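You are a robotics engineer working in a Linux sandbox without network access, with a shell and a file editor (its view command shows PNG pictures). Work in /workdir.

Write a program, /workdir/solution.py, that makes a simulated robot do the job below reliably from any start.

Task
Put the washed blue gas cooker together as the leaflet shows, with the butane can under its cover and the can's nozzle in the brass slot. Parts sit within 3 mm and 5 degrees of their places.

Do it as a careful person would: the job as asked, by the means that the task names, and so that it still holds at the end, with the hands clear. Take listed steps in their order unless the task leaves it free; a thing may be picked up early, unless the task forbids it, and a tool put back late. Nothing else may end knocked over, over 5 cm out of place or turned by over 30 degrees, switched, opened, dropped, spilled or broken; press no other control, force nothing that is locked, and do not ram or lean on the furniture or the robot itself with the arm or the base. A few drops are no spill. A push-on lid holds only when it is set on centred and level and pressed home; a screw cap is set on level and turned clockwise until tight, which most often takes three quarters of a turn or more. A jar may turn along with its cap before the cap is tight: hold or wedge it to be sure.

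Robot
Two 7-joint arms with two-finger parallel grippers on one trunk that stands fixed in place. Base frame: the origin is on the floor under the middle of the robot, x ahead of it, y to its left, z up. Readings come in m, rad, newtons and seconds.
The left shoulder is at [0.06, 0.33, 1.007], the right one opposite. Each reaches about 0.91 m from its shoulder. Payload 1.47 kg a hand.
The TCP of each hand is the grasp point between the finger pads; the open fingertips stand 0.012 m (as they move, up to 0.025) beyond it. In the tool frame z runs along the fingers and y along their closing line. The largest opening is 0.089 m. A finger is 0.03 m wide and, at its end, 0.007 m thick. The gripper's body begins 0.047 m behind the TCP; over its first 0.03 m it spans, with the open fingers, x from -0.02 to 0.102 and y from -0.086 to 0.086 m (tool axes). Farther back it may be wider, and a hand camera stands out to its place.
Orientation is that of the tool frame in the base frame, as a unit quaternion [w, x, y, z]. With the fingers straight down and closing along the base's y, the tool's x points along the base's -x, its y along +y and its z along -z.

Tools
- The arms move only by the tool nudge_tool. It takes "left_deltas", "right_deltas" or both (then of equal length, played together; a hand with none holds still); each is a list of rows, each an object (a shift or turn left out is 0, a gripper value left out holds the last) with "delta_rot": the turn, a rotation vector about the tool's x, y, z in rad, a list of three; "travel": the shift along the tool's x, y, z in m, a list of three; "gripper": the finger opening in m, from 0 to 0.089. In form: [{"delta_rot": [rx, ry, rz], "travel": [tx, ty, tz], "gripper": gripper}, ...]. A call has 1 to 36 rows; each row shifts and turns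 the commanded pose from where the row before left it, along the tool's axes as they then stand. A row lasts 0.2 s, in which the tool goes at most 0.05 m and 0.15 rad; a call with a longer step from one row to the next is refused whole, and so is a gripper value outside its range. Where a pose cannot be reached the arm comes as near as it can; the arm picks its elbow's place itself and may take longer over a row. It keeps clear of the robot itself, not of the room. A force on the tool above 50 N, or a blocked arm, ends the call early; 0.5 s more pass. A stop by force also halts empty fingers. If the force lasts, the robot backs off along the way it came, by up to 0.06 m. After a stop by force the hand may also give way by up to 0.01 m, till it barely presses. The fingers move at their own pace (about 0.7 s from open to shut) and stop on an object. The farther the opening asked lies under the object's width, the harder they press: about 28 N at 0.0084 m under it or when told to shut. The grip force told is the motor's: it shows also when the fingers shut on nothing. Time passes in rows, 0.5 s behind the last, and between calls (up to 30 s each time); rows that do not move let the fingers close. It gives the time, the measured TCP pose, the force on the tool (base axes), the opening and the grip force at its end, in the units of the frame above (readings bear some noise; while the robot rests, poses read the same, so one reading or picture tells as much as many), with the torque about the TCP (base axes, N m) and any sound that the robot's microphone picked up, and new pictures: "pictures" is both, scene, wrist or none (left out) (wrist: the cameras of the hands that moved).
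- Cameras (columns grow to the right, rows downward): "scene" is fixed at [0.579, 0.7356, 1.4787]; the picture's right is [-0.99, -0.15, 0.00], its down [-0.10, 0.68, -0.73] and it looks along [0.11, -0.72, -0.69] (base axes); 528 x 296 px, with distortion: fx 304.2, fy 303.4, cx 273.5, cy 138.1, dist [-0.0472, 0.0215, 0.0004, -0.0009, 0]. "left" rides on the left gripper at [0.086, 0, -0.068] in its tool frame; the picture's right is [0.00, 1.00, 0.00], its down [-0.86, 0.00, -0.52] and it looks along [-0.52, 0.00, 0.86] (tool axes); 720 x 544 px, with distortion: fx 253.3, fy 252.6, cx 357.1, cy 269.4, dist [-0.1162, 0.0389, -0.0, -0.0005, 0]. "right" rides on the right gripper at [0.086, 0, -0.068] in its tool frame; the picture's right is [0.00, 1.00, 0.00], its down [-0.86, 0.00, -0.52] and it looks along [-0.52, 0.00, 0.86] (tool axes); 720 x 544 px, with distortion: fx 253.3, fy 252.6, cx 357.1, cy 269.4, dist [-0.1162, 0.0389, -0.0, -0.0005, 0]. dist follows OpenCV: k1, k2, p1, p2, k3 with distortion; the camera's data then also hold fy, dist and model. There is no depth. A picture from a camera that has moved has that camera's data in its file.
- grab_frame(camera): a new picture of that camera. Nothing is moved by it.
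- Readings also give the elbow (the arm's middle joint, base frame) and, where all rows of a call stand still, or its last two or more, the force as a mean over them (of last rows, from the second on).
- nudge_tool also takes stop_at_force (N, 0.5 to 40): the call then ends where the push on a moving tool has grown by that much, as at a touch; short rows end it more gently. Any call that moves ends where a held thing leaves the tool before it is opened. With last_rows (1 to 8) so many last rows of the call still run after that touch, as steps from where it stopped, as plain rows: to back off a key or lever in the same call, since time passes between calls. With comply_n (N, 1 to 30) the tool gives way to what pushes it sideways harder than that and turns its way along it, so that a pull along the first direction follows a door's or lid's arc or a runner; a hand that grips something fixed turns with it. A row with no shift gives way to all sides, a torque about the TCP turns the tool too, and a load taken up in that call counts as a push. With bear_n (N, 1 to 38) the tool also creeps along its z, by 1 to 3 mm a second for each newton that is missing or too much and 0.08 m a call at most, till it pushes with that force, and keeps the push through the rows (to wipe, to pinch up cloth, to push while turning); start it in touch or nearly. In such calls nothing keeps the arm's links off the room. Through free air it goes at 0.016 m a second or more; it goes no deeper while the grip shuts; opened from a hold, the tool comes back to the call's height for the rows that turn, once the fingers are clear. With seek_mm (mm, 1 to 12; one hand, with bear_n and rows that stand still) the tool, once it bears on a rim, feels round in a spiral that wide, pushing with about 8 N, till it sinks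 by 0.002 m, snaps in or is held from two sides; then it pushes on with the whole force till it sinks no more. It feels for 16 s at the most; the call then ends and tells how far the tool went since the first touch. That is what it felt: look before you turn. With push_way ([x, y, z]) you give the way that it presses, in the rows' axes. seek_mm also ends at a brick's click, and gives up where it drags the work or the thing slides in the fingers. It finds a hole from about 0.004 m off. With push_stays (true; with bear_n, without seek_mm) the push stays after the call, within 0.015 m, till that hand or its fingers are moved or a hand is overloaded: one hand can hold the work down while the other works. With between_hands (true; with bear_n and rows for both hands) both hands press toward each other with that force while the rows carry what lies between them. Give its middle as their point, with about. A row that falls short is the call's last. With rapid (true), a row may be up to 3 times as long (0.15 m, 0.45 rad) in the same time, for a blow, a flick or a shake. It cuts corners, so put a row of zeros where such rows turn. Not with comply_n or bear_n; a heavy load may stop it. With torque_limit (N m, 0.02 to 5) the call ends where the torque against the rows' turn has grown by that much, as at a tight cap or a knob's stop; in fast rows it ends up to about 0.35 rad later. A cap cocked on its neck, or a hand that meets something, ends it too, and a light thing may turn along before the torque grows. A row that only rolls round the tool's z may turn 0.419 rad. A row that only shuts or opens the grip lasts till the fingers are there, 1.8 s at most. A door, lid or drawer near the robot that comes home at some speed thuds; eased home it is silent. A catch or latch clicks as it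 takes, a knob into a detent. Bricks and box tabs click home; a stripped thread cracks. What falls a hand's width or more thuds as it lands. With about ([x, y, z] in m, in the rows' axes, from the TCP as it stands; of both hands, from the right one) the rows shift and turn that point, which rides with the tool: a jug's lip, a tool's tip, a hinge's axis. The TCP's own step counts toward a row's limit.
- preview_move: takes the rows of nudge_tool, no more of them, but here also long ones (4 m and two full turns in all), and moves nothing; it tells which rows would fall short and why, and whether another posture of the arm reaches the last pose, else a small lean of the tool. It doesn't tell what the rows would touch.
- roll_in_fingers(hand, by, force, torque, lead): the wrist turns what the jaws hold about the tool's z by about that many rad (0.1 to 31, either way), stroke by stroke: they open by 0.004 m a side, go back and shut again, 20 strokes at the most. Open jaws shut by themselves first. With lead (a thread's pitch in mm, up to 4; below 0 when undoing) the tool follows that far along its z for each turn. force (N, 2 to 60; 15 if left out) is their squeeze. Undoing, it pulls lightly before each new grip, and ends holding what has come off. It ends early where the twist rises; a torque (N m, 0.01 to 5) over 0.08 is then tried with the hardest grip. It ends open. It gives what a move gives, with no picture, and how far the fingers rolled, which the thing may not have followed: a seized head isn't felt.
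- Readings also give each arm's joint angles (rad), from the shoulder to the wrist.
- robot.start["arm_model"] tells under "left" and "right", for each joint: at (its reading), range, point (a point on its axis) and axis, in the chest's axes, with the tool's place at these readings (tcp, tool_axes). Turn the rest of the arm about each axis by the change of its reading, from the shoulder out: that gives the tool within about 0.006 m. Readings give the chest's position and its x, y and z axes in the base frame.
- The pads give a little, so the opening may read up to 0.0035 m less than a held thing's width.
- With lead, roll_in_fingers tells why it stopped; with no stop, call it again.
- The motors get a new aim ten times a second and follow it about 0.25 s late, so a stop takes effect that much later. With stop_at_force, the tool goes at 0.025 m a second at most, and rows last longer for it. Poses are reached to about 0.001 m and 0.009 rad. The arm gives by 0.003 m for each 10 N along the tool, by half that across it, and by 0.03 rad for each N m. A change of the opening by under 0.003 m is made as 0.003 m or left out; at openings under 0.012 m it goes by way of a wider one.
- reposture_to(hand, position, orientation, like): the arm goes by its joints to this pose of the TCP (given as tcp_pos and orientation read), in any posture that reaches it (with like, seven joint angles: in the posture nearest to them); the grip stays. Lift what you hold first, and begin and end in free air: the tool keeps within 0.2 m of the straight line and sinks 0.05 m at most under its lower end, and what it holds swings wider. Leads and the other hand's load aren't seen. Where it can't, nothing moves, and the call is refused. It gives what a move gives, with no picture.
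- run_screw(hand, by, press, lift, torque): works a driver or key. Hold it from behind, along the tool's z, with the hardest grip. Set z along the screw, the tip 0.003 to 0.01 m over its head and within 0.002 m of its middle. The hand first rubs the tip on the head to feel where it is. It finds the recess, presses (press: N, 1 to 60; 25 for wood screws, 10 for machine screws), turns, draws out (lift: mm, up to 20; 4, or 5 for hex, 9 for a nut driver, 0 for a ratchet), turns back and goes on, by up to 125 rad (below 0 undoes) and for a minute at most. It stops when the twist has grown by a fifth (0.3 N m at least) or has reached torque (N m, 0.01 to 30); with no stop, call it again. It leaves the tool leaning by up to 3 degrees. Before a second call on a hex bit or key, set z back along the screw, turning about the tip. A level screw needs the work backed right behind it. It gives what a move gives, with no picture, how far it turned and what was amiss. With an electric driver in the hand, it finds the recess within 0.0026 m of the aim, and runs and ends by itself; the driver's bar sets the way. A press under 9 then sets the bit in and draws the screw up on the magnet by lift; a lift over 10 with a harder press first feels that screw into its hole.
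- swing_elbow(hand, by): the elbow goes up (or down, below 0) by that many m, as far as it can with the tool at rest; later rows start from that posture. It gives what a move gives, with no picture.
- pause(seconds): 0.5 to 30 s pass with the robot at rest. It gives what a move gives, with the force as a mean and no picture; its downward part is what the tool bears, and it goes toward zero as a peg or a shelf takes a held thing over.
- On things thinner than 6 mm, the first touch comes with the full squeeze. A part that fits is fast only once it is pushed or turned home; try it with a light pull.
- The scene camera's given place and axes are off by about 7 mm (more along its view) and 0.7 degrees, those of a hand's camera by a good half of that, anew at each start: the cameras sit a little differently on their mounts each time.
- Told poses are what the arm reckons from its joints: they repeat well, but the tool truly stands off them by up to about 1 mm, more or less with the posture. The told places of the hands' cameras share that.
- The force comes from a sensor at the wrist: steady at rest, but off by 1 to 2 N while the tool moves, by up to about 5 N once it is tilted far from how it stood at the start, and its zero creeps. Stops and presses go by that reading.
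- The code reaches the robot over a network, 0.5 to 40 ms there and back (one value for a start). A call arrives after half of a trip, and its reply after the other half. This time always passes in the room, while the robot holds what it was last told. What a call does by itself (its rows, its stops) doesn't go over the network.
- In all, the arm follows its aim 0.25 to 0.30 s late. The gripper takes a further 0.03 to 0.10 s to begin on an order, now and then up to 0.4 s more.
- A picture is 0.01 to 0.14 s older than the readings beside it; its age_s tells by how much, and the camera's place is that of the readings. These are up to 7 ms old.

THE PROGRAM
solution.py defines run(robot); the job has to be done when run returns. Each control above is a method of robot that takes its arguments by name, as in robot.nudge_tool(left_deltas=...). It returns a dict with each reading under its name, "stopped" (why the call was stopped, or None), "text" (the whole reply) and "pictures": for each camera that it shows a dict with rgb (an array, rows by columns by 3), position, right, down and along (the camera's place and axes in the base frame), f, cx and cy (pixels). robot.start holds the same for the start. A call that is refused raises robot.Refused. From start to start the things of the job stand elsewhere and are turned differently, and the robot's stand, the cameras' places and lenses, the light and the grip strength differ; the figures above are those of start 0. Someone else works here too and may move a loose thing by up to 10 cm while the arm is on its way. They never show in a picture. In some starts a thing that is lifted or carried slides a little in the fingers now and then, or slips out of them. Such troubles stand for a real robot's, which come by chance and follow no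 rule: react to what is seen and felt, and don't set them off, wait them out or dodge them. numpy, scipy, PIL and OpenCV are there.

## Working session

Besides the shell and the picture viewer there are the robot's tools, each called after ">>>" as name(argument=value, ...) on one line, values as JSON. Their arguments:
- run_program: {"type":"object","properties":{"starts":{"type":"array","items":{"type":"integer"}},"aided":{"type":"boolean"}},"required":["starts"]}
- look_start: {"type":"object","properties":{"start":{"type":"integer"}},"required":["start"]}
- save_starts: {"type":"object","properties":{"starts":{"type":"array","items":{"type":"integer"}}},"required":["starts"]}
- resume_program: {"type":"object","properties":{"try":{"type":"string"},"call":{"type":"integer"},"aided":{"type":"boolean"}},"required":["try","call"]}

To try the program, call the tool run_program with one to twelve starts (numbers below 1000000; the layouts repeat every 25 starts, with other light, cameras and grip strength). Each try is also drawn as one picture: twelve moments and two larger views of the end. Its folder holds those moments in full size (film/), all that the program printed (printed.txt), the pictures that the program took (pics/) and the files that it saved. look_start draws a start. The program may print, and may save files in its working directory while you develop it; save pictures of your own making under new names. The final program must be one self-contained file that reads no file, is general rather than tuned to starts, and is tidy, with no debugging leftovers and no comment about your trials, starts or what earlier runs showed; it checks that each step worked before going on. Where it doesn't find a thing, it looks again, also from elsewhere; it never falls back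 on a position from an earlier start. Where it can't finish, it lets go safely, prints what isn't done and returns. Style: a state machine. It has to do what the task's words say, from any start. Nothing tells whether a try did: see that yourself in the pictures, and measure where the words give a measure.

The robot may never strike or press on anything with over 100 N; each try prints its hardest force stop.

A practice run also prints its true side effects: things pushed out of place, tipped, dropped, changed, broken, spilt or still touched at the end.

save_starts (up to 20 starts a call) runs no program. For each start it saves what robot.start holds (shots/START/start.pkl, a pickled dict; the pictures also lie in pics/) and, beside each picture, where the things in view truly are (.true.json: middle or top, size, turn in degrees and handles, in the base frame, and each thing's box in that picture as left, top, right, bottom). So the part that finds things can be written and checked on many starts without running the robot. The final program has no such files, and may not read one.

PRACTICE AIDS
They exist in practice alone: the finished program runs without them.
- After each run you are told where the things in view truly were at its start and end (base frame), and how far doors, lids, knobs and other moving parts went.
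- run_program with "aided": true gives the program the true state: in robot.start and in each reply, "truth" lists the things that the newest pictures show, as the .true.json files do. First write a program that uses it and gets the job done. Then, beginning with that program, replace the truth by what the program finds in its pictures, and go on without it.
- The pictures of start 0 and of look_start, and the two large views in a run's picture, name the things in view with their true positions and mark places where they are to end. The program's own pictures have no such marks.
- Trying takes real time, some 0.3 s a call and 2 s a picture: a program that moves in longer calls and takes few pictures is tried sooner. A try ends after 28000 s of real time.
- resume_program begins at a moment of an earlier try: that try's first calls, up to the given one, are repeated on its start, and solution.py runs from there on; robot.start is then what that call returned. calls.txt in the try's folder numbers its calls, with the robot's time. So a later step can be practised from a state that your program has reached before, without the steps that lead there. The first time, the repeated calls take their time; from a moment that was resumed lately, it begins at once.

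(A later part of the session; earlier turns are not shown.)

```bash
cd /workdir; cat src/f_find.py src/h_arm.py
```

```text
# ---------------------------------------------------------------------------------------- finding things

WORKTOP = 0.752
CELL = 4 * MM
FLOOR_PLAN = np.stack(np.meshgrid(np.arange(0.24, 1.1, CELL), np.arange(-0.8, 0.8, CELL), indexing="ij"), -1)
ON_THE_FLAT = (0.02, 0.02, 1e-5, 1e-5, 1e-5, 0.3)
SNUG = (2 * MM, 2 * MM, 2 * MM, 2 * DEG, 2 * DEG, 2 * DEG)
STANDING = (0.6 * MM, 0.6 * MM, 0.2 * MM, 0.06 * DEG, 0.06 * DEG, 0.25 * DEG)


def lattice(*spans, step):
    """All shifts up to the spans along x, y and z."""
    return np.array(list(itertools.product(*(np.arange(-int(s / step), int(s / step) + 1) * step for s in spans))))


def plan_view(views, maps, heights, masks=None):
    """The mean of a map of each view over the floor plan at given heights, and how many views show each cell."""
    points = np.dstack([FLOOR_PLAN, np.broadcast_to(heights, FLOOR_PLAN.shape[:2])])
    total, count = 0, 0
    for k, (view, image) in enumerate(zip(views, maps)):
        local = apply(inverse(view.camera), points).astype(np.float32)
        pixels = view.pixels(local)
        weight = view.shows(pixels) * ramp(local[..., 2], 0.03, 0.05) * (view.read(masks[k], pixels) if masks else 1)
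        total, count = total + view.read(image, pixels) * weight, count + weight
    return (total / np.maximum(count, 0.5)).astype(np.float32), count


def disc_mean(image, radius):
    n = int(radius / CELL) + 1
    kernel = (np.hypot(*np.mgrid[-n:n + 1, -n:n + 1]) * CELL <= radius).astype(np.float32)
    return cv2.filter2D(image, -1, kernel / kernel.sum())


def peaks(score, count, apart):
    score, found = score.copy(), []
    while len(found) < count and score.max() > 0:
        found.append(FLOOR_PLAN.reshape(-1, 2)[score.argmax()])
        score[np.linalg.norm(FLOOR_PLAN - found[-1], axis=2) < apart] = 0
    return found


def roundness(view):
    """How strongly edges of all directions meet near each pixel."""
    size = np.linalg.norm(view.grain(1), axis=2)
    return cv2.GaussianBlur(size, (0, 0), 9) - np.linalg.norm(view.grain(9), axis=2)


def lowest(thing, T):
    return apply(T, thing.shape.skin)[:, 2].min()


def tilt(T):
    return angle_between(T[:3, 2], Z)


def attitudes(thing, toppled):
    """The rotations in which a thing may lie: as it is put out, or also after a fall."""
    if thing.round:
        tilts = (15, 30, 45, 60) if thing.shape.reach < 0.05 else ()
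        tilts += (90, 120, 150) if toppled else ()
        leaning = [rot(Z * a * DEG) @ rot(Y * t * DEG) for t in tilts for a in range(0, 360, 30 if t != 90 else 12)]
        return [np.eye(3), *leaning] + [rot(X * math.pi)] * toppled
    sides = [np.eye(3)] + [rot(axis * a * DEG) for axis, a in ((X, 90), (Y, 90), (X, 180)) if toppled]
    return [rot(Z * a) @ R for k, R in enumerate(sides)
            for a in np.arange(0, 2 * math.pi if k else thing.period, 7.5 * DEG)]


def upright_axes(thing, T):
    """A round thing's pose, turned about its own axis so that its x axis climbs most steeply."""
    if not thing.round or abs(T[2, 2]) > math.cos(DEG):
        return T
    up = T[2, :3]
    return T @ turn_z(math.atan2(up[1], up[0]))


def nearest_views(views, point, count):
    """The views that show a point, nearest first."""
    showing = [view for view in views if apply(inverse(view.camera), point)[2] > 0.03
               and view.shows(view.project(point[None, None]))[0, 0] > 0.5]
    return sorted(showing, key=lambda view: np.linalg.norm(view.camera[:3, 3] - point))[:count]


def best_starts(shape, guesses, shifts, views, blur, count, rough=False):
    """The guessed poses, each at its best shift, that lie best on the edges in the views."""
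    rated = []
    for T in guesses:
        match, weight = sum(view.evidence(shape, T, shifts, blur, rough) for view in views)
        score = match / np.sqrt(weight + 20)
        rated.append((score.max(), shifted(T, shifts[score.argmax()])))
    return sorted(rated, key=lambda item: -item[0])[:count]


def align_lens(lens, views):
    """Finds the fingers in a camera's pictures, which tells roughly where the camera sits."""
    for span, step, blur in ((12 * MM, 2 * MM, 3), (2 * MM, 0.5 * MM, 1.5)):
        shifts = lattice(span, span, span, step=step)
        match = sum(view.evidence(view.hand, view.tool, shifts @ view.tool[:3, :3].T, blur)[0] for view in views)
        lens.mount = shifted(lens.mount, -shifts[match.argmax()])


def calibrate(world, views):
    """Refines the cameras' mounts and the poses of all known things together.  What lies flat stays on the board."""
    lenses, things = list({view.lens: None for view in views}), list(world.poses)
    slots = {item: slice(6 * k, 6 * k + 6) for k, item in enumerate(lenses + things)}
    rows = np.eye(6 * len(slots))
    prior = np.diag(np.tile(1 / np.square([5 * MM] * 3 + [0.1] * 3), len(slots)))
    for thing in things:
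        if tilt(world.poses[thing]) < 0.05 * DEG:
            ties = rows[slots[thing]][2:5] - np.outer(X, rows[slots[BOARD]][2])
            prior += ties.T @ ties * 1e13
    for span in (5, 3, 2, 2):
        A, b = prior.copy(), np.zeros(len(prior))
        for lens in lenses:
            firmness = 1 / np.square([6 * MM] * 3 + [0.5 * DEG] * 3)
            A[slots[lens], slots[lens]] += np.diag(firmness)
            b[slots[lens]] += firmness * offset_from(inverse(NOMINAL_MOUNT) @ lens.mount, np.eye(4))
        for view, thing in itertools.product(views, [None] + [t for t in things if t is not BOARD]):
            shape, T = (view.hand, view.tool) if thing is None else (thing.shape, world.poses[thing])
            trace = Trace(view, shape, T, [] if thing is None else world.others(thing))
            if len(trace.points) > 10:
                trace.search(T, span)
                weight, miss, by_shape, by_camera = trace.equations(T, max(0.5 * span, 0.8))
                J = by_camera @ rows[slots[view.lens]] + (0 if thing is None else by_shape @ rows[slots[thing]])
                A += J.T @ (J * weight[:, None])
                b += J.T @ (weight * miss)
        step = -np.linalg.solve(A, b)
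        for lens in lenses:
            lens.mount = lens.mount @ nudged(np.eye(4), step[slots[lens]])
        for thing in things:
            world.poses[thing] = nudged(world.poses[thing], step[slots[thing]])


def find_board(views):
    """The board's pose, x pointing away from the robot, or None."""
    yellow, count = plan_view(views, [view.classes[YELLOW] for view in views], WORKTOP)
    inner = cv2.blur(yellow, (int(0.32 / CELL), int(0.88 / CELL))[::-1])
    centre = FLOOR_PLAN.reshape(-1, 2)[inner.argmax()]
    guesses = [pose([*centre, WORKTOP], rot(Z * a * DEG)) for a in np.arange(-12, 12.1, 1.5)]
    starts = [best_starts(BOARD.shape, guesses, lattice(0.02, 0.12, 0, step=6 * MM) + X * x, views, 3, 1)[0]
              for x in (-0.04, 0, 0.04)]
    best = max((fit_pose(BOARD.shape, T, views, slack=ON_THE_FLAT) for _, T in starts), key=lambda fit: fit.score)
    return best.pose if best.score > 0.25 and inner.max() > 0.15 else None


def uncovered(view, things):
    """One where none of the given shapes at their poses can show."""
    mask = np.ones(view.size[::-1], np.float32)
    for shape, T in things:
        local = apply(inverse(view.camera) @ T, shape.skin)
        if local[:, 2].min() > 0.02:
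            hull = cv2.convexHull(view.pixels(local).astype(np.int32))
            cv2.polylines(cv2.fillConvexPoly(mask, hull, 0), [hull], True, 0, 9)
    return mask


def spots_for(thing, world, views):
    """Places on the floor plan where the views show something like the thing."""
    radius, height = thing.blob_radius, world.ground(FLOOR_PLAN) + thing.blob_at[2]
    masks = [uncovered(view, world.others(thing, BODY, SUPPORT, PAN, *world.seated)) for view in views]
    colour, count = plan_view(views, [view.classes[thing.colour] for view in views], height, masks)
    free = world.on_table(FLOOR_PLAN) & ~world.covered(FLOOR_PLAN, thing) & (count > 0.5)
    if thing.colour == BLACK:
        free &= cv2.dilate(cv2.morphologyEx(colour, cv2.MORPH_OPEN, np.ones((20, 20))), np.ones((3, 3))) < 0.5
    known = free.astype(np.float32)
    inner, wider = (disc_mean(colour * known, r) / np.maximum(disc_mean(known, r), 0.6) for r in (radius, 1.4 * radius))
    spots = peaks((inner - 0.9 * wider - 0.01) * known, 3, 1.3 * radius)
    if thing.colour in (SILVER, BLACK):
        busy = plan_view(views, [roundness(view) for view in views], height, masks)[0]
        spots += [spot for spot in peaks(disc_mean(busy * known, 0.8 * radius) * known, 5, 1.5 * radius)
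                  if all(np.linalg.norm(spot - other) > 0.3 * radius for other in spots)]
    return spots


def settle_fit(thing, world, T, views):
    """Fits the thing freely, and again lying flat if it seems to.  None if no thing could rest like that."""
    shape, others = world.shape(thing), world.others(thing)
    free = fit_pose(shape, T, views, others, slack=(0.02, 0.02, 0.004, 0.15, 0.15, 0.3))
    T, fits = free.pose, [free]
    middle = apply(T, thing.shape.middle)
    if thing is BODY and world.squarely_on_board(T, 3 * MM):
        fits = [fit_pose(shape, pose([*T[:2, 3], world.table + BOARD_THICKNESS], rot(Z * heading(T))),
                         views, others, (4, 2, 2), ON_THE_FLAT)]
    elif thing is not BODY and abs(T[2, 2]) > math.cos(8 * DEG):
        R = rot(swing(T[:3, 2], Z * np.sign(T[2, 2]))) @ T[:3, :3]
        for R in (R, R @ rot(X * math.pi))[:1 + (thing in (RING, CAP))]:
            flat = pose([*middle[:2], 0], R)
            flat = shifted(flat, Z * (world.ground(middle[:2]) - lowest(thing, flat)))
            if abs(apply(flat, shape.middle)[2] - middle[2]) < 10 * MM:
                fits.append(fit_pose(shape, flat, views, others, (5, 3, 2, 2), ON_THE_FLAT))
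    fit = max((fit for fit in fits if world.could_rest(thing, fit.pose)),
              key=lambda fit: fit.score - 0.05 * (fit is free), default=None)
    if fit:
        fit.pose = upright_axes(thing, fit.pose)
    return fit


def resting_poses(thing, world, spot, toppled):
    """The poses in which the thing could lie at a spot of the floor plan, the plain upright ones first."""
    ground, poses = float(world.ground(spot)), []
    at_edge = world.over(BOARD, BOARD.shape.solids[0], spot, 0.04) > world.over(BOARD, BOARD.shape.solids[0], spot, -0.04)
    for R in attitudes(thing, toppled):
        T = pose([*(spot - (R @ thing.blob_at)[:2]), 0], R)
        levels = (world.table + BOARD_THICKNESS, world.table) if at_edge and thing is not BODY else (ground,)
        poses += [shifted(T, Z * (level - lowest(thing, T))) for level in levels]
    return poses


def find(thing, world, views, toppled=False):
    """Searches the views for a thing; a body seen before has not turned far.  Returns the best fit, or None."""
    shape = world.shape(thing)
    span, step = (48 * MM, 6 * MM) if shape.reach > 0.09 else (16 * MM, 4 * MM)
    leads, rest = [], world.without(thing)
    known = world.poses.get(BODY) if thing is BODY else None
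    spots = spots_for(thing, rest, views)
    if known is not None:
        spots += list(apply(known, thing.blob_at)[:2] + lattice(0.08, 0.08, 0, step=0.08)[:, :2])
    for spot in spots:
        near = nearest_views(views, np.r_[spot, rest.ground(spot) + thing.blob_at[2]], 4) or views[-1:] * (known is not None)
        if near:
            blur = round(float(np.clip(0.6 * step * near[0].scale(np.r_[spot, world.table]), 1.5, 5)))
            guesses = [T for T in resting_poses(thing, rest, spot, toppled) if known is None or gap(T, known)[1] < 50 * DEG]
            rise = 2 * step if rest.on_cooker(spot, 0.02) else 0
            shifts = lattice(span, span, rise, step=step) + Z * rise
            starts = best_starts(shape, guesses, shifts, near[:3], blur, 12, rough=True)
            plain = best_starts(shape, guesses[:1], shifts, near[:3], blur, 1, rough=True)
            leads.append((starts[0][0], near, blur, [T for _, T in plain + starts]))
    fits = []
    for _, near, blur, starts in sorted(leads, key=lambda lead: -lead[0])[:3]:
        close = lattice(step, step, step / 2, step=step / 2)
        starts = starts[:1] + [T for _, T in best_starts(shape, starts[1:], close, near, max(blur - 1, 1), 3)]
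        fits += [fit for fit in (settle_fit(thing, world, T, near) for T in starts) if fit and fit.sure]
        if any(fit.merit > 0.6 for fit in fits):
            break
    return max(fits, key=lambda fit: fit.merit, default=None)


def refind(thing, world, views):
    """The thing's fit close to where it was last seen or, unless that is convincing, where it fits clearly better."""
    T, shape = world.poses[thing], world.shape(thing)
    if thing is BODY:
        stance = world.stance
        T = pose([*T[:2, 3], stance[2, 3]], rot(Z * (heading(T) - heading(stance))) @ stance[:3, :3])
        fits = [fit_pose(shape, T, views, world.others(BODY), (5, 3, 2, 2), STANDING)]
    else:
        near = best_starts(shape, [T], lattice(10 * MM, 10 * MM, 0, step=2 * MM), views, 2, 1)[0][1]
        fits = [settle_fit(thing, world, start, views) for start in (T, near)]
    here = max((fit for fit in fits if fit and fit.sure), key=lambda fit: fit.merit, default=None)
    if here and here.merit > 0.55:
        return here
    there = find(thing, world, views)
    return there if there and (not here or there.merit > here.merit + 0.1) else here


def fit_held(part, held, world, view):
    """The fit of a part between the fingers, where it may have slid along the pads or turned about their line."""
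    axes, T, others = view.tool[:3, :3], view.tool @ held, world.others(part)
    slack = (5 * MM, 0.2 * MM, 5 * MM, 1 * DEG, 5 * DEG, 1 * DEG)
    fit = fit_pose(part.shape, T, [view], others, slack=slack, axes=axes)
    if fit.merit < 0.65:
        guesses = [view.tool @ pose(rotation=rot(Y * a * DEG)) @ held for a in range(-45, 46, 5)]
        shifts = lattice(35 * MM, 0, 35 * MM, step=2.5 * MM) @ axes.T
        for _, start in best_starts(part.shape, guesses, shifts, [view], 2, 4):
            other = fit_pose(part.shape, start, [view], others, slack=slack, axes=axes)
            fit = other if other.merit > fit.merit + 0.03 else fit
    return fit

# ------------------------------------------------------------------------------------------------ motion

FREE_STEP, LOADED_STEP, NEAR_STEP, TOUCH_STEP = 0.04, 0.025, 0.005, 0.0015


class Setback(Exception):
    """A step did not go as it should."""


class Slip(Setback):
    """The held part has left the hand."""


class Arm:
    """One arm.  Its moves are relative, so it keeps an estimate of the pose that the motors aim at."""

    def __init__(self, robot, hand):
        self.robot, self.hand, self.reply = robot, hand, robot.start
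        self.aim, self.lens = self.pose, Lens()
        self.side = 1 if hand == "left" else -1
        self.parking = pose([0.33, self.side * 0.47, 1.1], rot(Z * (math.pi - self.side * 0.5)) @ FINGERS_DOWN)

    @property
    def pose(self):
        return told_pose(self.reply, self.hand)

    @property
    def joints(self):
        return np.array(self.reply[self.hand + "_joint angles"])

    @property
    def opening(self):
        return float(np.clip(self.reply[self.hand + "_opening"], 0, WIDE_OPEN))

    @property
    def force(self):
        return np.array(self.reply.get(self.hand + "_mean force", self.reply[self.hand + "_force"]))

    def rows(self, path):
        steps = [inverse(a) @ b for a, b in zip([self.aim, *path], path)]
        return [{"travel": step[:3, 3].tolist(), "delta_rot": rotvec(step[:3, :3]).tolist()} for step in steps]

    def nudge(self, rows, goal, **options):
        """Plays rows that lead to the goal.  Returns why the arm did not get there, or None."""
        self.reply = self.robot.nudge_tool(**{self.hand + "_deltas": rows}, **options)
        distance, angle = gap(self.pose, goal)
        stopped = self.reply["stopped"] or ("the arm fell short" if distance > 12 * MM or angle > 4 * DEG else None)
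        self.aim = self.pose if stopped or distance > 2.5 * MM else nudged(goal, 0.25 * offset_from(self.pose, goal))
        if stopped and "left the tool" in stopped:
            raise Slip("the part has left the hand")
        return stopped

    def rest(self, **options):
        self.nudge([{"travel": [0.0, 0.0, 0.0]}] * 2, self.aim, **options)

    def can_follow(self, path):
        rows = self.rows(path[::-math.ceil(len(path) / 36)][::-1])
        return not self.robot.preview_move(**{self.hand + "_deltas": rows}).get(self.hand + " hand would fall short")

    def follow(self, corners, step, **options):
        """Moves along straight lines through the poses.  Returns why the arm stopped early, or None."""
        path = [T for a, b in zip([self.aim, *corners], corners) for T in line(a, b, step)]
        for k in range(0, len(path), 36):
            piece = path[k:k + 36]
            stopped = self.nudge(self.rows(piece), piece[-1], **options)
            if stopped:
                return stopped
        return None

    def move(self, goal, step, **options):
        stopped = self.follow([goal], step, **options)
        if stopped:
            raise Setback(stopped)

    def set_fingers(self, opening):
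        self.nudge([{"gripper": float(opening)}], self.aim)
        self.rest()

    def reposture(self, goal, joints):
        """Goes by the joints; False where the robot finds no way."""
        x, y, z, w = Rotation.from_matrix(goal[:3, :3]).as_quat()
        try:
            self.reply = self.robot.reposture_to(hand=self.hand, position=goal[:3, 3].tolist(),
                                                 orientation=[w, x, y, z], like=joints.tolist())
        except self.robot.Refused:
            return False
        self.aim = self.pose
        return not self.reply["stopped"] and gap(self.pose, goal)[0] < 12 * MM

    def look(self):
        self.rest(pictures="wrist")
        return View(self.reply["pictures"][self.hand], self.opening, self.lens)
```

```bash
cd /workdir; cat src/g_plan.py
```

```text
# ---------------------------------------------------------------------------------------------- planning

STANDOFF = 70 * MM
OVERLOOK, HOVER = 40 * MM, 10 * MM
CLEARANCE = 18 * MM
Obstacle = collections.namedtuple("Obstacle", "shape pose margin worry")
Transfer = collections.namedtuple("Transfer", "cost part hand grip pick spot hand_over", defaults=(None, False))


class World:
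    """Where the things are, and which parts sit on the cooker."""

    def __init__(self):
        self.poses, self.seated = {}, []
        self.cooker = BODY.shape    # the body and the seated parts as one shape
        self.stance = None          # how high and how level the body stands

    def seat(self, part):
        return self.poses[BODY] @ part.seat

    def shape(self, thing):
        return self.cooker if thing is BODY else thing.shape

    def set_seated(self, parts):
        back = inverse(self.poses[BODY])
        self.seated = list(parts)
        self.cooker = Shape(BODY.shape.solids + [Placed(solid, back @ self.poses[part])
                                                 for part in self.seated for solid in part.shape.solids])

    def with_part(self, part, T, seated=False):
        """A copy of the world in which the part lies elsewhere.  The body takes along what sits on it."""
        other = copy.copy(self)
        riders = {rider: T @ inverse(self.poses[BODY]) @ self.poses[rider] for rider in self.seated if part is BODY}
        other.poses, other.seated = {**self.poses, **riders, part: T}, self.seated + [part] * seated
        return other

    def without(self, thing):
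        """A copy of the world that lacks the thing and, with the body, all that sits on it."""
        other, gone = copy.copy(self), (thing, *self.seated) if thing is BODY else (thing,)
        other.poses = {t: T for t, T in self.poses.items() if t not in gone}
        other.seated = [t for t in self.seated if t not in gone]
        return other

    @property
    def table(self):
        return self.poses[BOARD][2, 3] - BOARD_THICKNESS

    def over(self, thing, solid, spots, margin=0.0):
        """Which spots of the floor plan lie within the outline of a level box of the thing."""
        T = self.poses[thing] @ solid.frame
        return (np.abs((spots - T[:2, 3]) @ T[:2, :2]) < solid.half[:2] + margin).all(-1)

    def on_table(self, spots):
        """Which spots lie on the board or on the table close round it, but not at the leaflet."""
        x, y = np.moveaxis((spots - self.poses[BOARD][:2, 3]) @ self.poses[BOARD][:2, :2], -1, 0)
        return (x > -0.23) & (x < np.where(np.abs(y) < 0.33, 0.18, 0.28)) & (np.abs(y) < 0.58)

    def ground(self, spots):
        """The height of what a thing would lie on at each spot: the table, the board, or the cooker's bay or deck."""
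        height = self.table + BOARD_THICKNESS * self.over(BOARD, BOARD.shape.solids[0], spots)
        for solid, top in zip(BODY.shape.solids[1::-1] if BODY in self.poses else (), (BAY_FLOOR, DECK)):
            height = np.where(self.over(BODY, solid, spots), self.poses[BODY][2, 3] + top * MM, height)
        return height

    def on_cooker(self, spots, margin=0.0):
        return BODY in self.poses and self.over(BODY, BODY.shape.solids[1], spots, margin)

    def squarely_on_board(self, body, margin):
        return self.over(BOARD, BOARD.shape.solids[0], apply(body, FEET)[:, :2], -margin).all()

    def covered(self, spots, but):
        """Which spots lie under a loose part."""
        taken = np.zeros(spots.shape[:-1], bool)
        for thing, T in self.poses.items():
            if thing not in (but, BOARD, BODY, *self.seated):
                corners = apply(T, thing.shape.skin)[:, :2].astype(np.float32)
                centre, size, angle = cv2.minAreaRect(corners * 1000)
                local = (spots - np.multiply(centre, MM)) @ rot(Z * angle * DEG)[:2, :2] / (np.add(size, 12) * MM / 2)
                taken |= np.linalg.norm(local, ord=2 if thing.round and tilt(T) < 1 else np.inf, axis=-1) < 1
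        return taken

    def could_rest(self, thing, T):
        """Whether the thing, at this pose, touches something and is sunk into nothing."""
        if thing is BODY:
            return abs(T[2, 3] - self.table - BOARD_THICKNESS) < 9 * MM and tilt(T) < 6 * DEG
        spheres = part_balls(thing, T)
        return -4 * MM < room([o for o in self.obstacles(thing) if o.shape is not LEAFLET], spheres[None]).min() < 6 * MM

    def others(self, *things):
        """The shapes and poses that may hide the given things."""
        things += tuple(self.seated) if BODY in things else ()
        return [(t.shape, T) for t, T in self.poses.items() if t not in things and t is not BOARD]

    def obstacles(self, *without, give=0.0):
        """All that the hand has to keep off.  It may brush the cooker and what sits on it by give."""
        board = self.poses[BOARD]
        found = [Obstacle(BOARD.shape, board, MM, 0), Obstacle(TABLE, board, MM, 0), Obstacle(LEAFLET, board, 5 * MM, 2)]
        for thing, T in self.poses.items():
            if thing is not BOARD and thing not in without:
                fixed = thing is BODY or thing in self.seated
                found.append(Obstacle(thing.shape, T, 0.2 * MM - give if fixed else 2.5 * MM, 0.5 if fixed else 2))
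        return found


def room(obstacles, spheres, far=0.03):
    """For each set of balls (sets by balls by x, y, z, radius), the room left to each obstacle."""
    points, radii = spheres[..., :3].reshape(-1, 3), spheres[..., 3].ravel()
    least = np.full((len(spheres), len(obstacles)), far)
    for k, (shape, T, _, _) in enumerate(obstacles):
        local = apply(inverse(T), points)
        near = np.flatnonzero((np.abs(local - shape.middle) - (shape.high - shape.low) / 2).max(1) < far + radii)
        if len(near):
            np.minimum.at(least[:, k], near // spheres.shape[1], shape.distance(local[near]) - radii[near])
    return least


def carried(poses, spheres):
    """The balls as they stand at each of the poses."""
    points = np.einsum("nij,pj->npi", poses[:, :3, :3], spheres[:, :3]) + poses[:, None, :3, 3]
    return np.concatenate([points, np.broadcast_to(spheres[:, 3:], (*points.shape[:2], 1))], 2)


def part_balls(part, held):
    """Points all over a held part, in the tool's frame."""
    points = apply(held, part.shape.skin[::2])
    return np.c_[points, np.zeros(len(points))]


def crowding(obstacles, spheres):
    """A cost for each set of balls: infinite where they touch something, nought where they have room."""
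    spare = room(obstacles, spheres) - [o.margin for o in obstacles]
    cost = (np.clip(1 - spare / (10 * MM), 0, 1) ** 2 * [o.worry for o in obstacles]).sum(1)
    return np.where((spare < 0).any(1), np.inf, cost)


def moved(poses, shifts):
    poses = np.array(poses)
    poses[:, :3, 3] += shifts
    return poses


class Planner:
    """Chooses hands, grips and paths that are in reach and keep the hand off everything."""

    def __init__(self, chains):
        self.chains = chains

    def effort(self, hand, tools, obstacles):
        """The strain of each tool pose; infinite where it is out of reach or the forearm would hit something."""
        chain = self.chains[hand]
        cost = np.full(len(tools), np.inf)
        near = np.flatnonzero(np.linalg.norm(tools[:, :3, 3] - 0.2 * tools[:, :3, 2] - chain.shoulder, axis=1) < 0.76)
        if len(near):
            q, cost[near] = chain.postures(tools[near])
            joints = chain.forward(q)[3]
            forearm = joints[:, 3, None] + (joints[:, 5] - joints[:, 3])[:, None] * np.linspace(0, 1, 5)[:, None]
            cost[near] += crowding(obstacles, np.concatenate([forearm, np.full((len(q), 5, 1), 0.07)], 2))
        return cost

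    def strokes(self, hand, tools, shifts, openings, obstacles):
        """The cost of each straight stroke from a tool pose by its shift.  The fingers go from the first of their
        two openings to the second before the stroke."""
        cost = np.zeros(len(tools))
        for end in (0, 1):
            live = np.flatnonzero(np.isfinite(cost))
            cost[live] += self.effort(hand, moved(tools[live], shifts[live] * end), obstacles) / 2
        worst = np.zeros(len(tools))
        for pair in {tuple(row) for row in openings}:
            for opening, share in ((pair[0], 0), (pair[1], 0), (pair[1], 0.25), (pair[1], 0.6), (pair[1], 1)):
                live = np.flatnonzero(np.isfinite(cost + worst) & (openings == pair).all(1))
                if len(live):
                    spheres = carried(moved(tools[live], shifts[live] * share), hand_balls(opening))
                    worst[live] = np.maximum(worst[live], crowding(obstacles, spheres))
        return cost + worst

    def picks(self, world, hand, part, grips):
        """Tool poses and costs, grips by turns, for taking the part where it lies."""
        T = world.poses[part]
        tools = np.array([T @ part.turns @ grip.tool for grip in grips])
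        openings = np.repeat([(grip.width, grip.wide) for grip in grips], len(part.turns), 0)
        flat = tools.reshape(-1, 4, 4)
        cost = self.strokes(hand, flat, -STANDOFF * flat[:, :3, 2], openings, world.obstacles(part))
        live = np.flatnonzero(np.isfinite(cost))
        cost[live] += self.effort(hand, moved(flat[live], 0.04 * Z), world.obstacles(part)) / 4
        return tools, cost.reshape(len(grips), -1)

    def places(self, world, hand, part, grips, spot, held=None):
        """Tool poses and costs, grips by turns, for putting the part on the spot, or on its seat if that is None.
        held is the part's pose in the tool's frame, once that has been measured."""
        goal = world.seat(part) if spot is None else spot
        tools = np.array([goal @ part.turns @ (grip.tool if held is None else inverse(held)) for grip in grips])
        openings = np.repeat([(grip.width, grip.loose) for grip in grips], len(part.turns), 0)
        flat = tools.reshape(-1, 4, 4)
        rise = np.tile(Z * (part.entry + OVERLOOK), (len(flat), 1))
        obstacles = world.obstacles(part, give=0 if held is None else 2 * MM)
        return tools, self.strokes(hand, flat, rise, openings, obstacles).reshape(len(grips), -1)

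    def grasps(self, world, part, shunned=(), among=None):
        """All the hands and grips that can take the part where it lies, each at its best turn.
        Grasps like the shunned ones come at a higher cost."""
        found = []
        for hand in self.chains:
            grips = part.grips if among is None else among[hand]
            if grips:
                tools, cost = self.picks(world, hand, part, grips)
                for earlier in shunned:
                    cost += 1.5 * (np.abs(tools[..., :3, :3] - earlier[:3, :3]).max((2, 3)) < 0.5)
                found += [Transfer(row.min() + grip.cost, part, hand, grip, turns[row.argmin()])
                          for grip, turns, row in zip(grips, tools, cost) if np.isfinite(row.min())]
        return found

    def transfer(self, world, grasps, spot=None):
        """The best of the grasps for taking their part to the spot, or to its seat; None if none will do."""
        found = []
        for hand in {grasp.hand for grasp in grasps}:
            mine = [grasp for grasp in grasps if grasp.hand == hand]
            costs = self.places(world, hand, mine[0].part, [grasp.grip for grasp in mine], spot)[1].min(1)
            found += [grasp._replace(cost=grasp.cost + cost, spot=spot)
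                      for grasp, cost in zip(mine, costs) if np.isfinite(cost)]
        return min(found, key=lambda option: option.cost, default=None)

    def relay(self, world, part, grasps):
        """A transfer to a free spot of the board from which the part can then be taken to its seat, or None."""
        seating = {hand: [grip for grip, row in zip(part.grips, self.places(world, hand, part, part.grips, None)[1])
                          if np.isfinite(row.min())] for hand in self.chains}
        found = []
        for spot in free_spots(world, part)[:160]:
            there = world.with_part(part, spot)
            second = self.transfer(there, self.grasps(there, part, among=seating))
            first = second and self.transfer(world, grasps, spot)
            if first:
                found.append(first._replace(cost=first.cost + second.cost))
                if len(found) > 4 or found[-1].cost < 3:
                    break
        return min(found, key=lambda option: option.cost, default=None)

    def meeting(self, world, task, held):
        """The tool pose in which the part can be offered to the other hand, and that hand's transfer; or None."""
        part, (taker,) = task.part, set(self.chains) - {task.hand}
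        seating = np.minimum(self.places(world, taker, part, part.grips, None)[1].min(1), 3)
        giver = [Obstacle(whole_hand(task.grip.loose), np.eye(4), 4 * MM, 2)]
        takes = []
        for grip, cost in zip(part.grips, seating):
            tools = held @ part.turns @ grip.tool
            crowd = np.max([crowding(giver, carried(tools @ pose(-Z * back), hand_balls(opening)))
                            for back, opening in ((0, grip.width), (0, grip.wide), (0.03, grip.wide))], 0)
            takes += [(c + cost + grip.cost, grip, tool) for c, tool in zip(crowd, tools) if np.isfinite(c)]
        takes = sorted(takes, key=lambda take: take[0])[:12]

        across = Y if task.hand == "right" else -Y
        offers = np.array([pose(apply(world.poses[BOARD], (-0.08, y, z)),
                                rot(Z * azimuth * DEG) @ rot(swing(-Z, across) * lean / 90) @ rot(Z * roll * DEG) @ FINGERS_DOWN)
                           for y in (-0.22, 0, 0.22) for z in (0.14, 0.22) for azimuth in (-30, 0, 30)
                           for lean in (60, 90) for roll in range(0, 360, 45)])
        obstacles = [o._replace(margin=CLEARANCE) for o in world.obstacles(part)]
        openings = np.tile((task.grip.width, task.grip.loose), (len(offers), 1))
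        offering = self.strokes(task.hand, offers, -STANDOFF * offers[:, :3, 2], openings, obstacles)
        offering += crowding(obstacles, carried(offers, part_balls(part, held))) + 5 * offers[:, 2, 3]
        offering += world.on_cooker(offers[:, :2, 3], 0.03)
        best = np.argsort(offering)[:min(120, np.isfinite(offering).sum())]
        if not takes or not len(best):
            return None
        tools = np.array([offers[k] @ tool for k in best for _, _, tool in takes])
        openings = np.array([(grip.width, grip.wide) for _ in best for _, grip, _ in takes])
        cost = self.strokes(taker, tools, -STANDOFF * tools[:, :3, 2], openings, obstacles)
        cost += np.add.outer(offering[best], [take[0] for take in takes]).ravel()
        k = cost.argmin()
        if not np.isfinite(cost[k]):
            return None
        return offers[best[k // len(takes)]], Transfer(cost[k], part, taker, takes[k % len(takes)][1], tools[k])

    def turn_over(self, world, part, shunned):
        """A grasp from which the other hand can take the part over, or None."""
        among = dict.fromkeys(self.chains, part.grips + part.back_grips)
        for grasp in sorted(self.grasps(world, part, shunned, among), key=lambda grasp: grasp.cost)[:6]:
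            if self.meeting(world, grasp, inverse(grasp.grip.tool)):
                return grasp._replace(hand_over=True)
        return None

    def seat_cost(self, world, part):
        """How hard it is to put the part on its seat when its turn has come."""
        for earlier in PARTS[:PARTS.index(part)]:
            world = world.with_part(earlier, world.seat(earlier), earlier not in world.seated)
        return min(self.places(world, hand, part, part.grips, None)[1].min() for hand in self.chains)

    def drag(self, world, parts, limit):
        """The shortest slide of the cooker over the board that brings the parts' seats within reach, or None."""
        body = world.poses[BODY]
        loose = [o for o in world.obstacles(BODY, *world.seated) if o.worry]
        outline = part_balls(BODY, np.eye(4))
        for shift in sorted(lattice(0.12, 0.12, 0, step=0.015), key=np.linalg.norm)[1:]:
            way = moved([body] * 5, shift * np.linspace(0.2, 1, 5)[:, None])
            if (shift[0] > 0 or not world.squarely_on_board(way[-1], 5 * MM)
                    or room(loose, carried(way, outline)).min() < 8 * MM):
                continue
            after = world.with_part(BODY, way[-1])
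            if all(self.seat_cost(after, part) < limit for part in parts):
                options = []
                for hand in self.chains:
                    tools, cost = (a[:, 0] for a in self.picks(world, hand, BODY, BODY.grips))
                    cost += self.picks(after, hand, BODY, BODY.grips)[1][:, 0] + [grip.cost for grip in BODY.grips]
                    k = cost.argmin()
                    options.append(Transfer(cost[k], BODY, hand, BODY.grips[k], tools[k], way[-1]))
                best = min(options, key=lambda option: option.cost)
                if np.isfinite(best.cost):
                    return best
        return None

    def routes(self, hand, joints, start, goal, spheres, obstacles, floor=0.0):
        """Ways that keep the balls clear, lowest first.  Each has three legs: up, across and down."""
        chain = self.chains[hand]
        end = chain.postures([goal])[0][0]
        count = int(max(gap(start, goal)[0] / 0.025, np.abs(end - joints).max() / 0.1)) + 2
        share = np.linspace(0, 1, count)[:, None]
        turns = chain.forward(joints + (end - joints) * share)[0]
        misfit = rotvec(start[:3, :3] @ turns[0].T) * (1 - share) + rotvec(goal[:3, :3] @ turns[-1].T) * share
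        turns = rot(misfit) @ turns
        at_ends = np.minimum(room(obstacles, carried(np.array([start, goal]), spheres)), CLEARANCE) - 1.5 * MM
        for height in np.arange(max(floor, min(start[2, 3], goal[2, 3])), 1.25, 0.015):
            a, b = (np.r_[T[:2, 3], max(T[2, 3], height)] for T in (start, goal))
            for pull in (0, 0.03, 0.09):
                points = a + (b - a) * share
                points += unit((chain.shoulder - points) * [1, 1, 0]) * pull * (0.5 + np.sin(math.pi * share))
                across = [pose(point, R) for point, R in zip(points, turns)]
                legs = line(start, across[0], 0.02), across, line(across[-1], goal, 0.02)
                if any((room(obstacles, carried(np.array(leg), spheres)) < need).any()
                       for leg, need in zip(legs, (at_ends[0], CLEARANCE, at_ends[1]))):
                    break
                if np.isfinite(self.effort(hand, np.array(across), obstacles)).all():
                    yield across[:1], across[1:], [goal]
                    break

    def viewpoints(self, world, hands, target, distance, count):
        """Hands and tool poses from which to look at a point from different sides."""
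        tools = np.array([gaze(target, distance, azimuth * DEG, lean * DEG)
                          for azimuth in range(0, 360, 20) for lean in (0, 20, 40)])
        obstacles = [o._replace(margin=0.025) for o in world.obstacles()]
        costs = {hand: self.effort(hand, tools, obstacles) for hand in hands}
        hand = min(costs, key=lambda hand: np.sort(np.minimum(costs[hand], 20))[:8].sum())
        cost = costs[hand] + crowding(obstacles, carried(tools, hand_balls(WIDE_OPEN))) + (1 + tools[:, 2, 2]) * 3
        eyes, chosen = (tools @ NOMINAL_MOUNT)[:, :3, 3], []
        while len(chosen) < count and np.isfinite(cost.min()):
            k = cost.argmin()
            chosen.append((hand, tools[k]))
            apart = np.linalg.norm(eyes - eyes[k], axis=1) / distance
            cost = np.where(apart < 0.2, np.inf, cost + 6 * np.maximum(0.7 - apart, 0))
        return chosen


def free_spots(world, part):
    """Poses on the board that leave room round the part, the roomy ones near the robot's middle first."""
    board, things = world.poses[BOARD], [o for o in world.obstacles(part) if o.worry]
    ways = [np.eye(4)] + [at(turn=90)] * (part is COVER) + [at(turn=a) @ LYING for a in range(0, 360, 45) if part is CAN]
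    rated = []
    for way in ways:
        points = apply(way, part.shape.skin)
        low, high = points.min(0), points.max(0)
        way = shifted(way, -np.r_[(low + high)[:2] / 2, low[2]])
        shifts = lattice(*(BOARD.shape.high - (high - low) / 2 - 0.015)[:2], 0, step=0.04)
        spots = board @ moved([way] * len(shifts), shifts)
        space = room(things, carried(spots, part_balls(part, np.eye(4))), 0.06).min(1)
        middles = apply(board, shifts)
        free = (space > 15 * MM) & (world.ground(middles[:, :2]) < middles[:, 2] + MM)
        rated += zip((np.linalg.norm(middles[:, :2], axis=1) - 3 * space + 0.02 * tilt(way))[free], spots[free])
    return [spot for _, spot in sorted(rated, key=lambda item: item[0])]


def gaze(target, distance, azimuth, lean):
    """The tool pose from which the camera has the target in the clear part of its picture."""
    R = rot(Z * azimuth) @ rot(Y * lean) @ FINGERS_DOWN
    return pose(target - R @ (NOMINAL_MOUNT[:3, 3] + unit([-0.27, 0, 1]) * distance), R)
```

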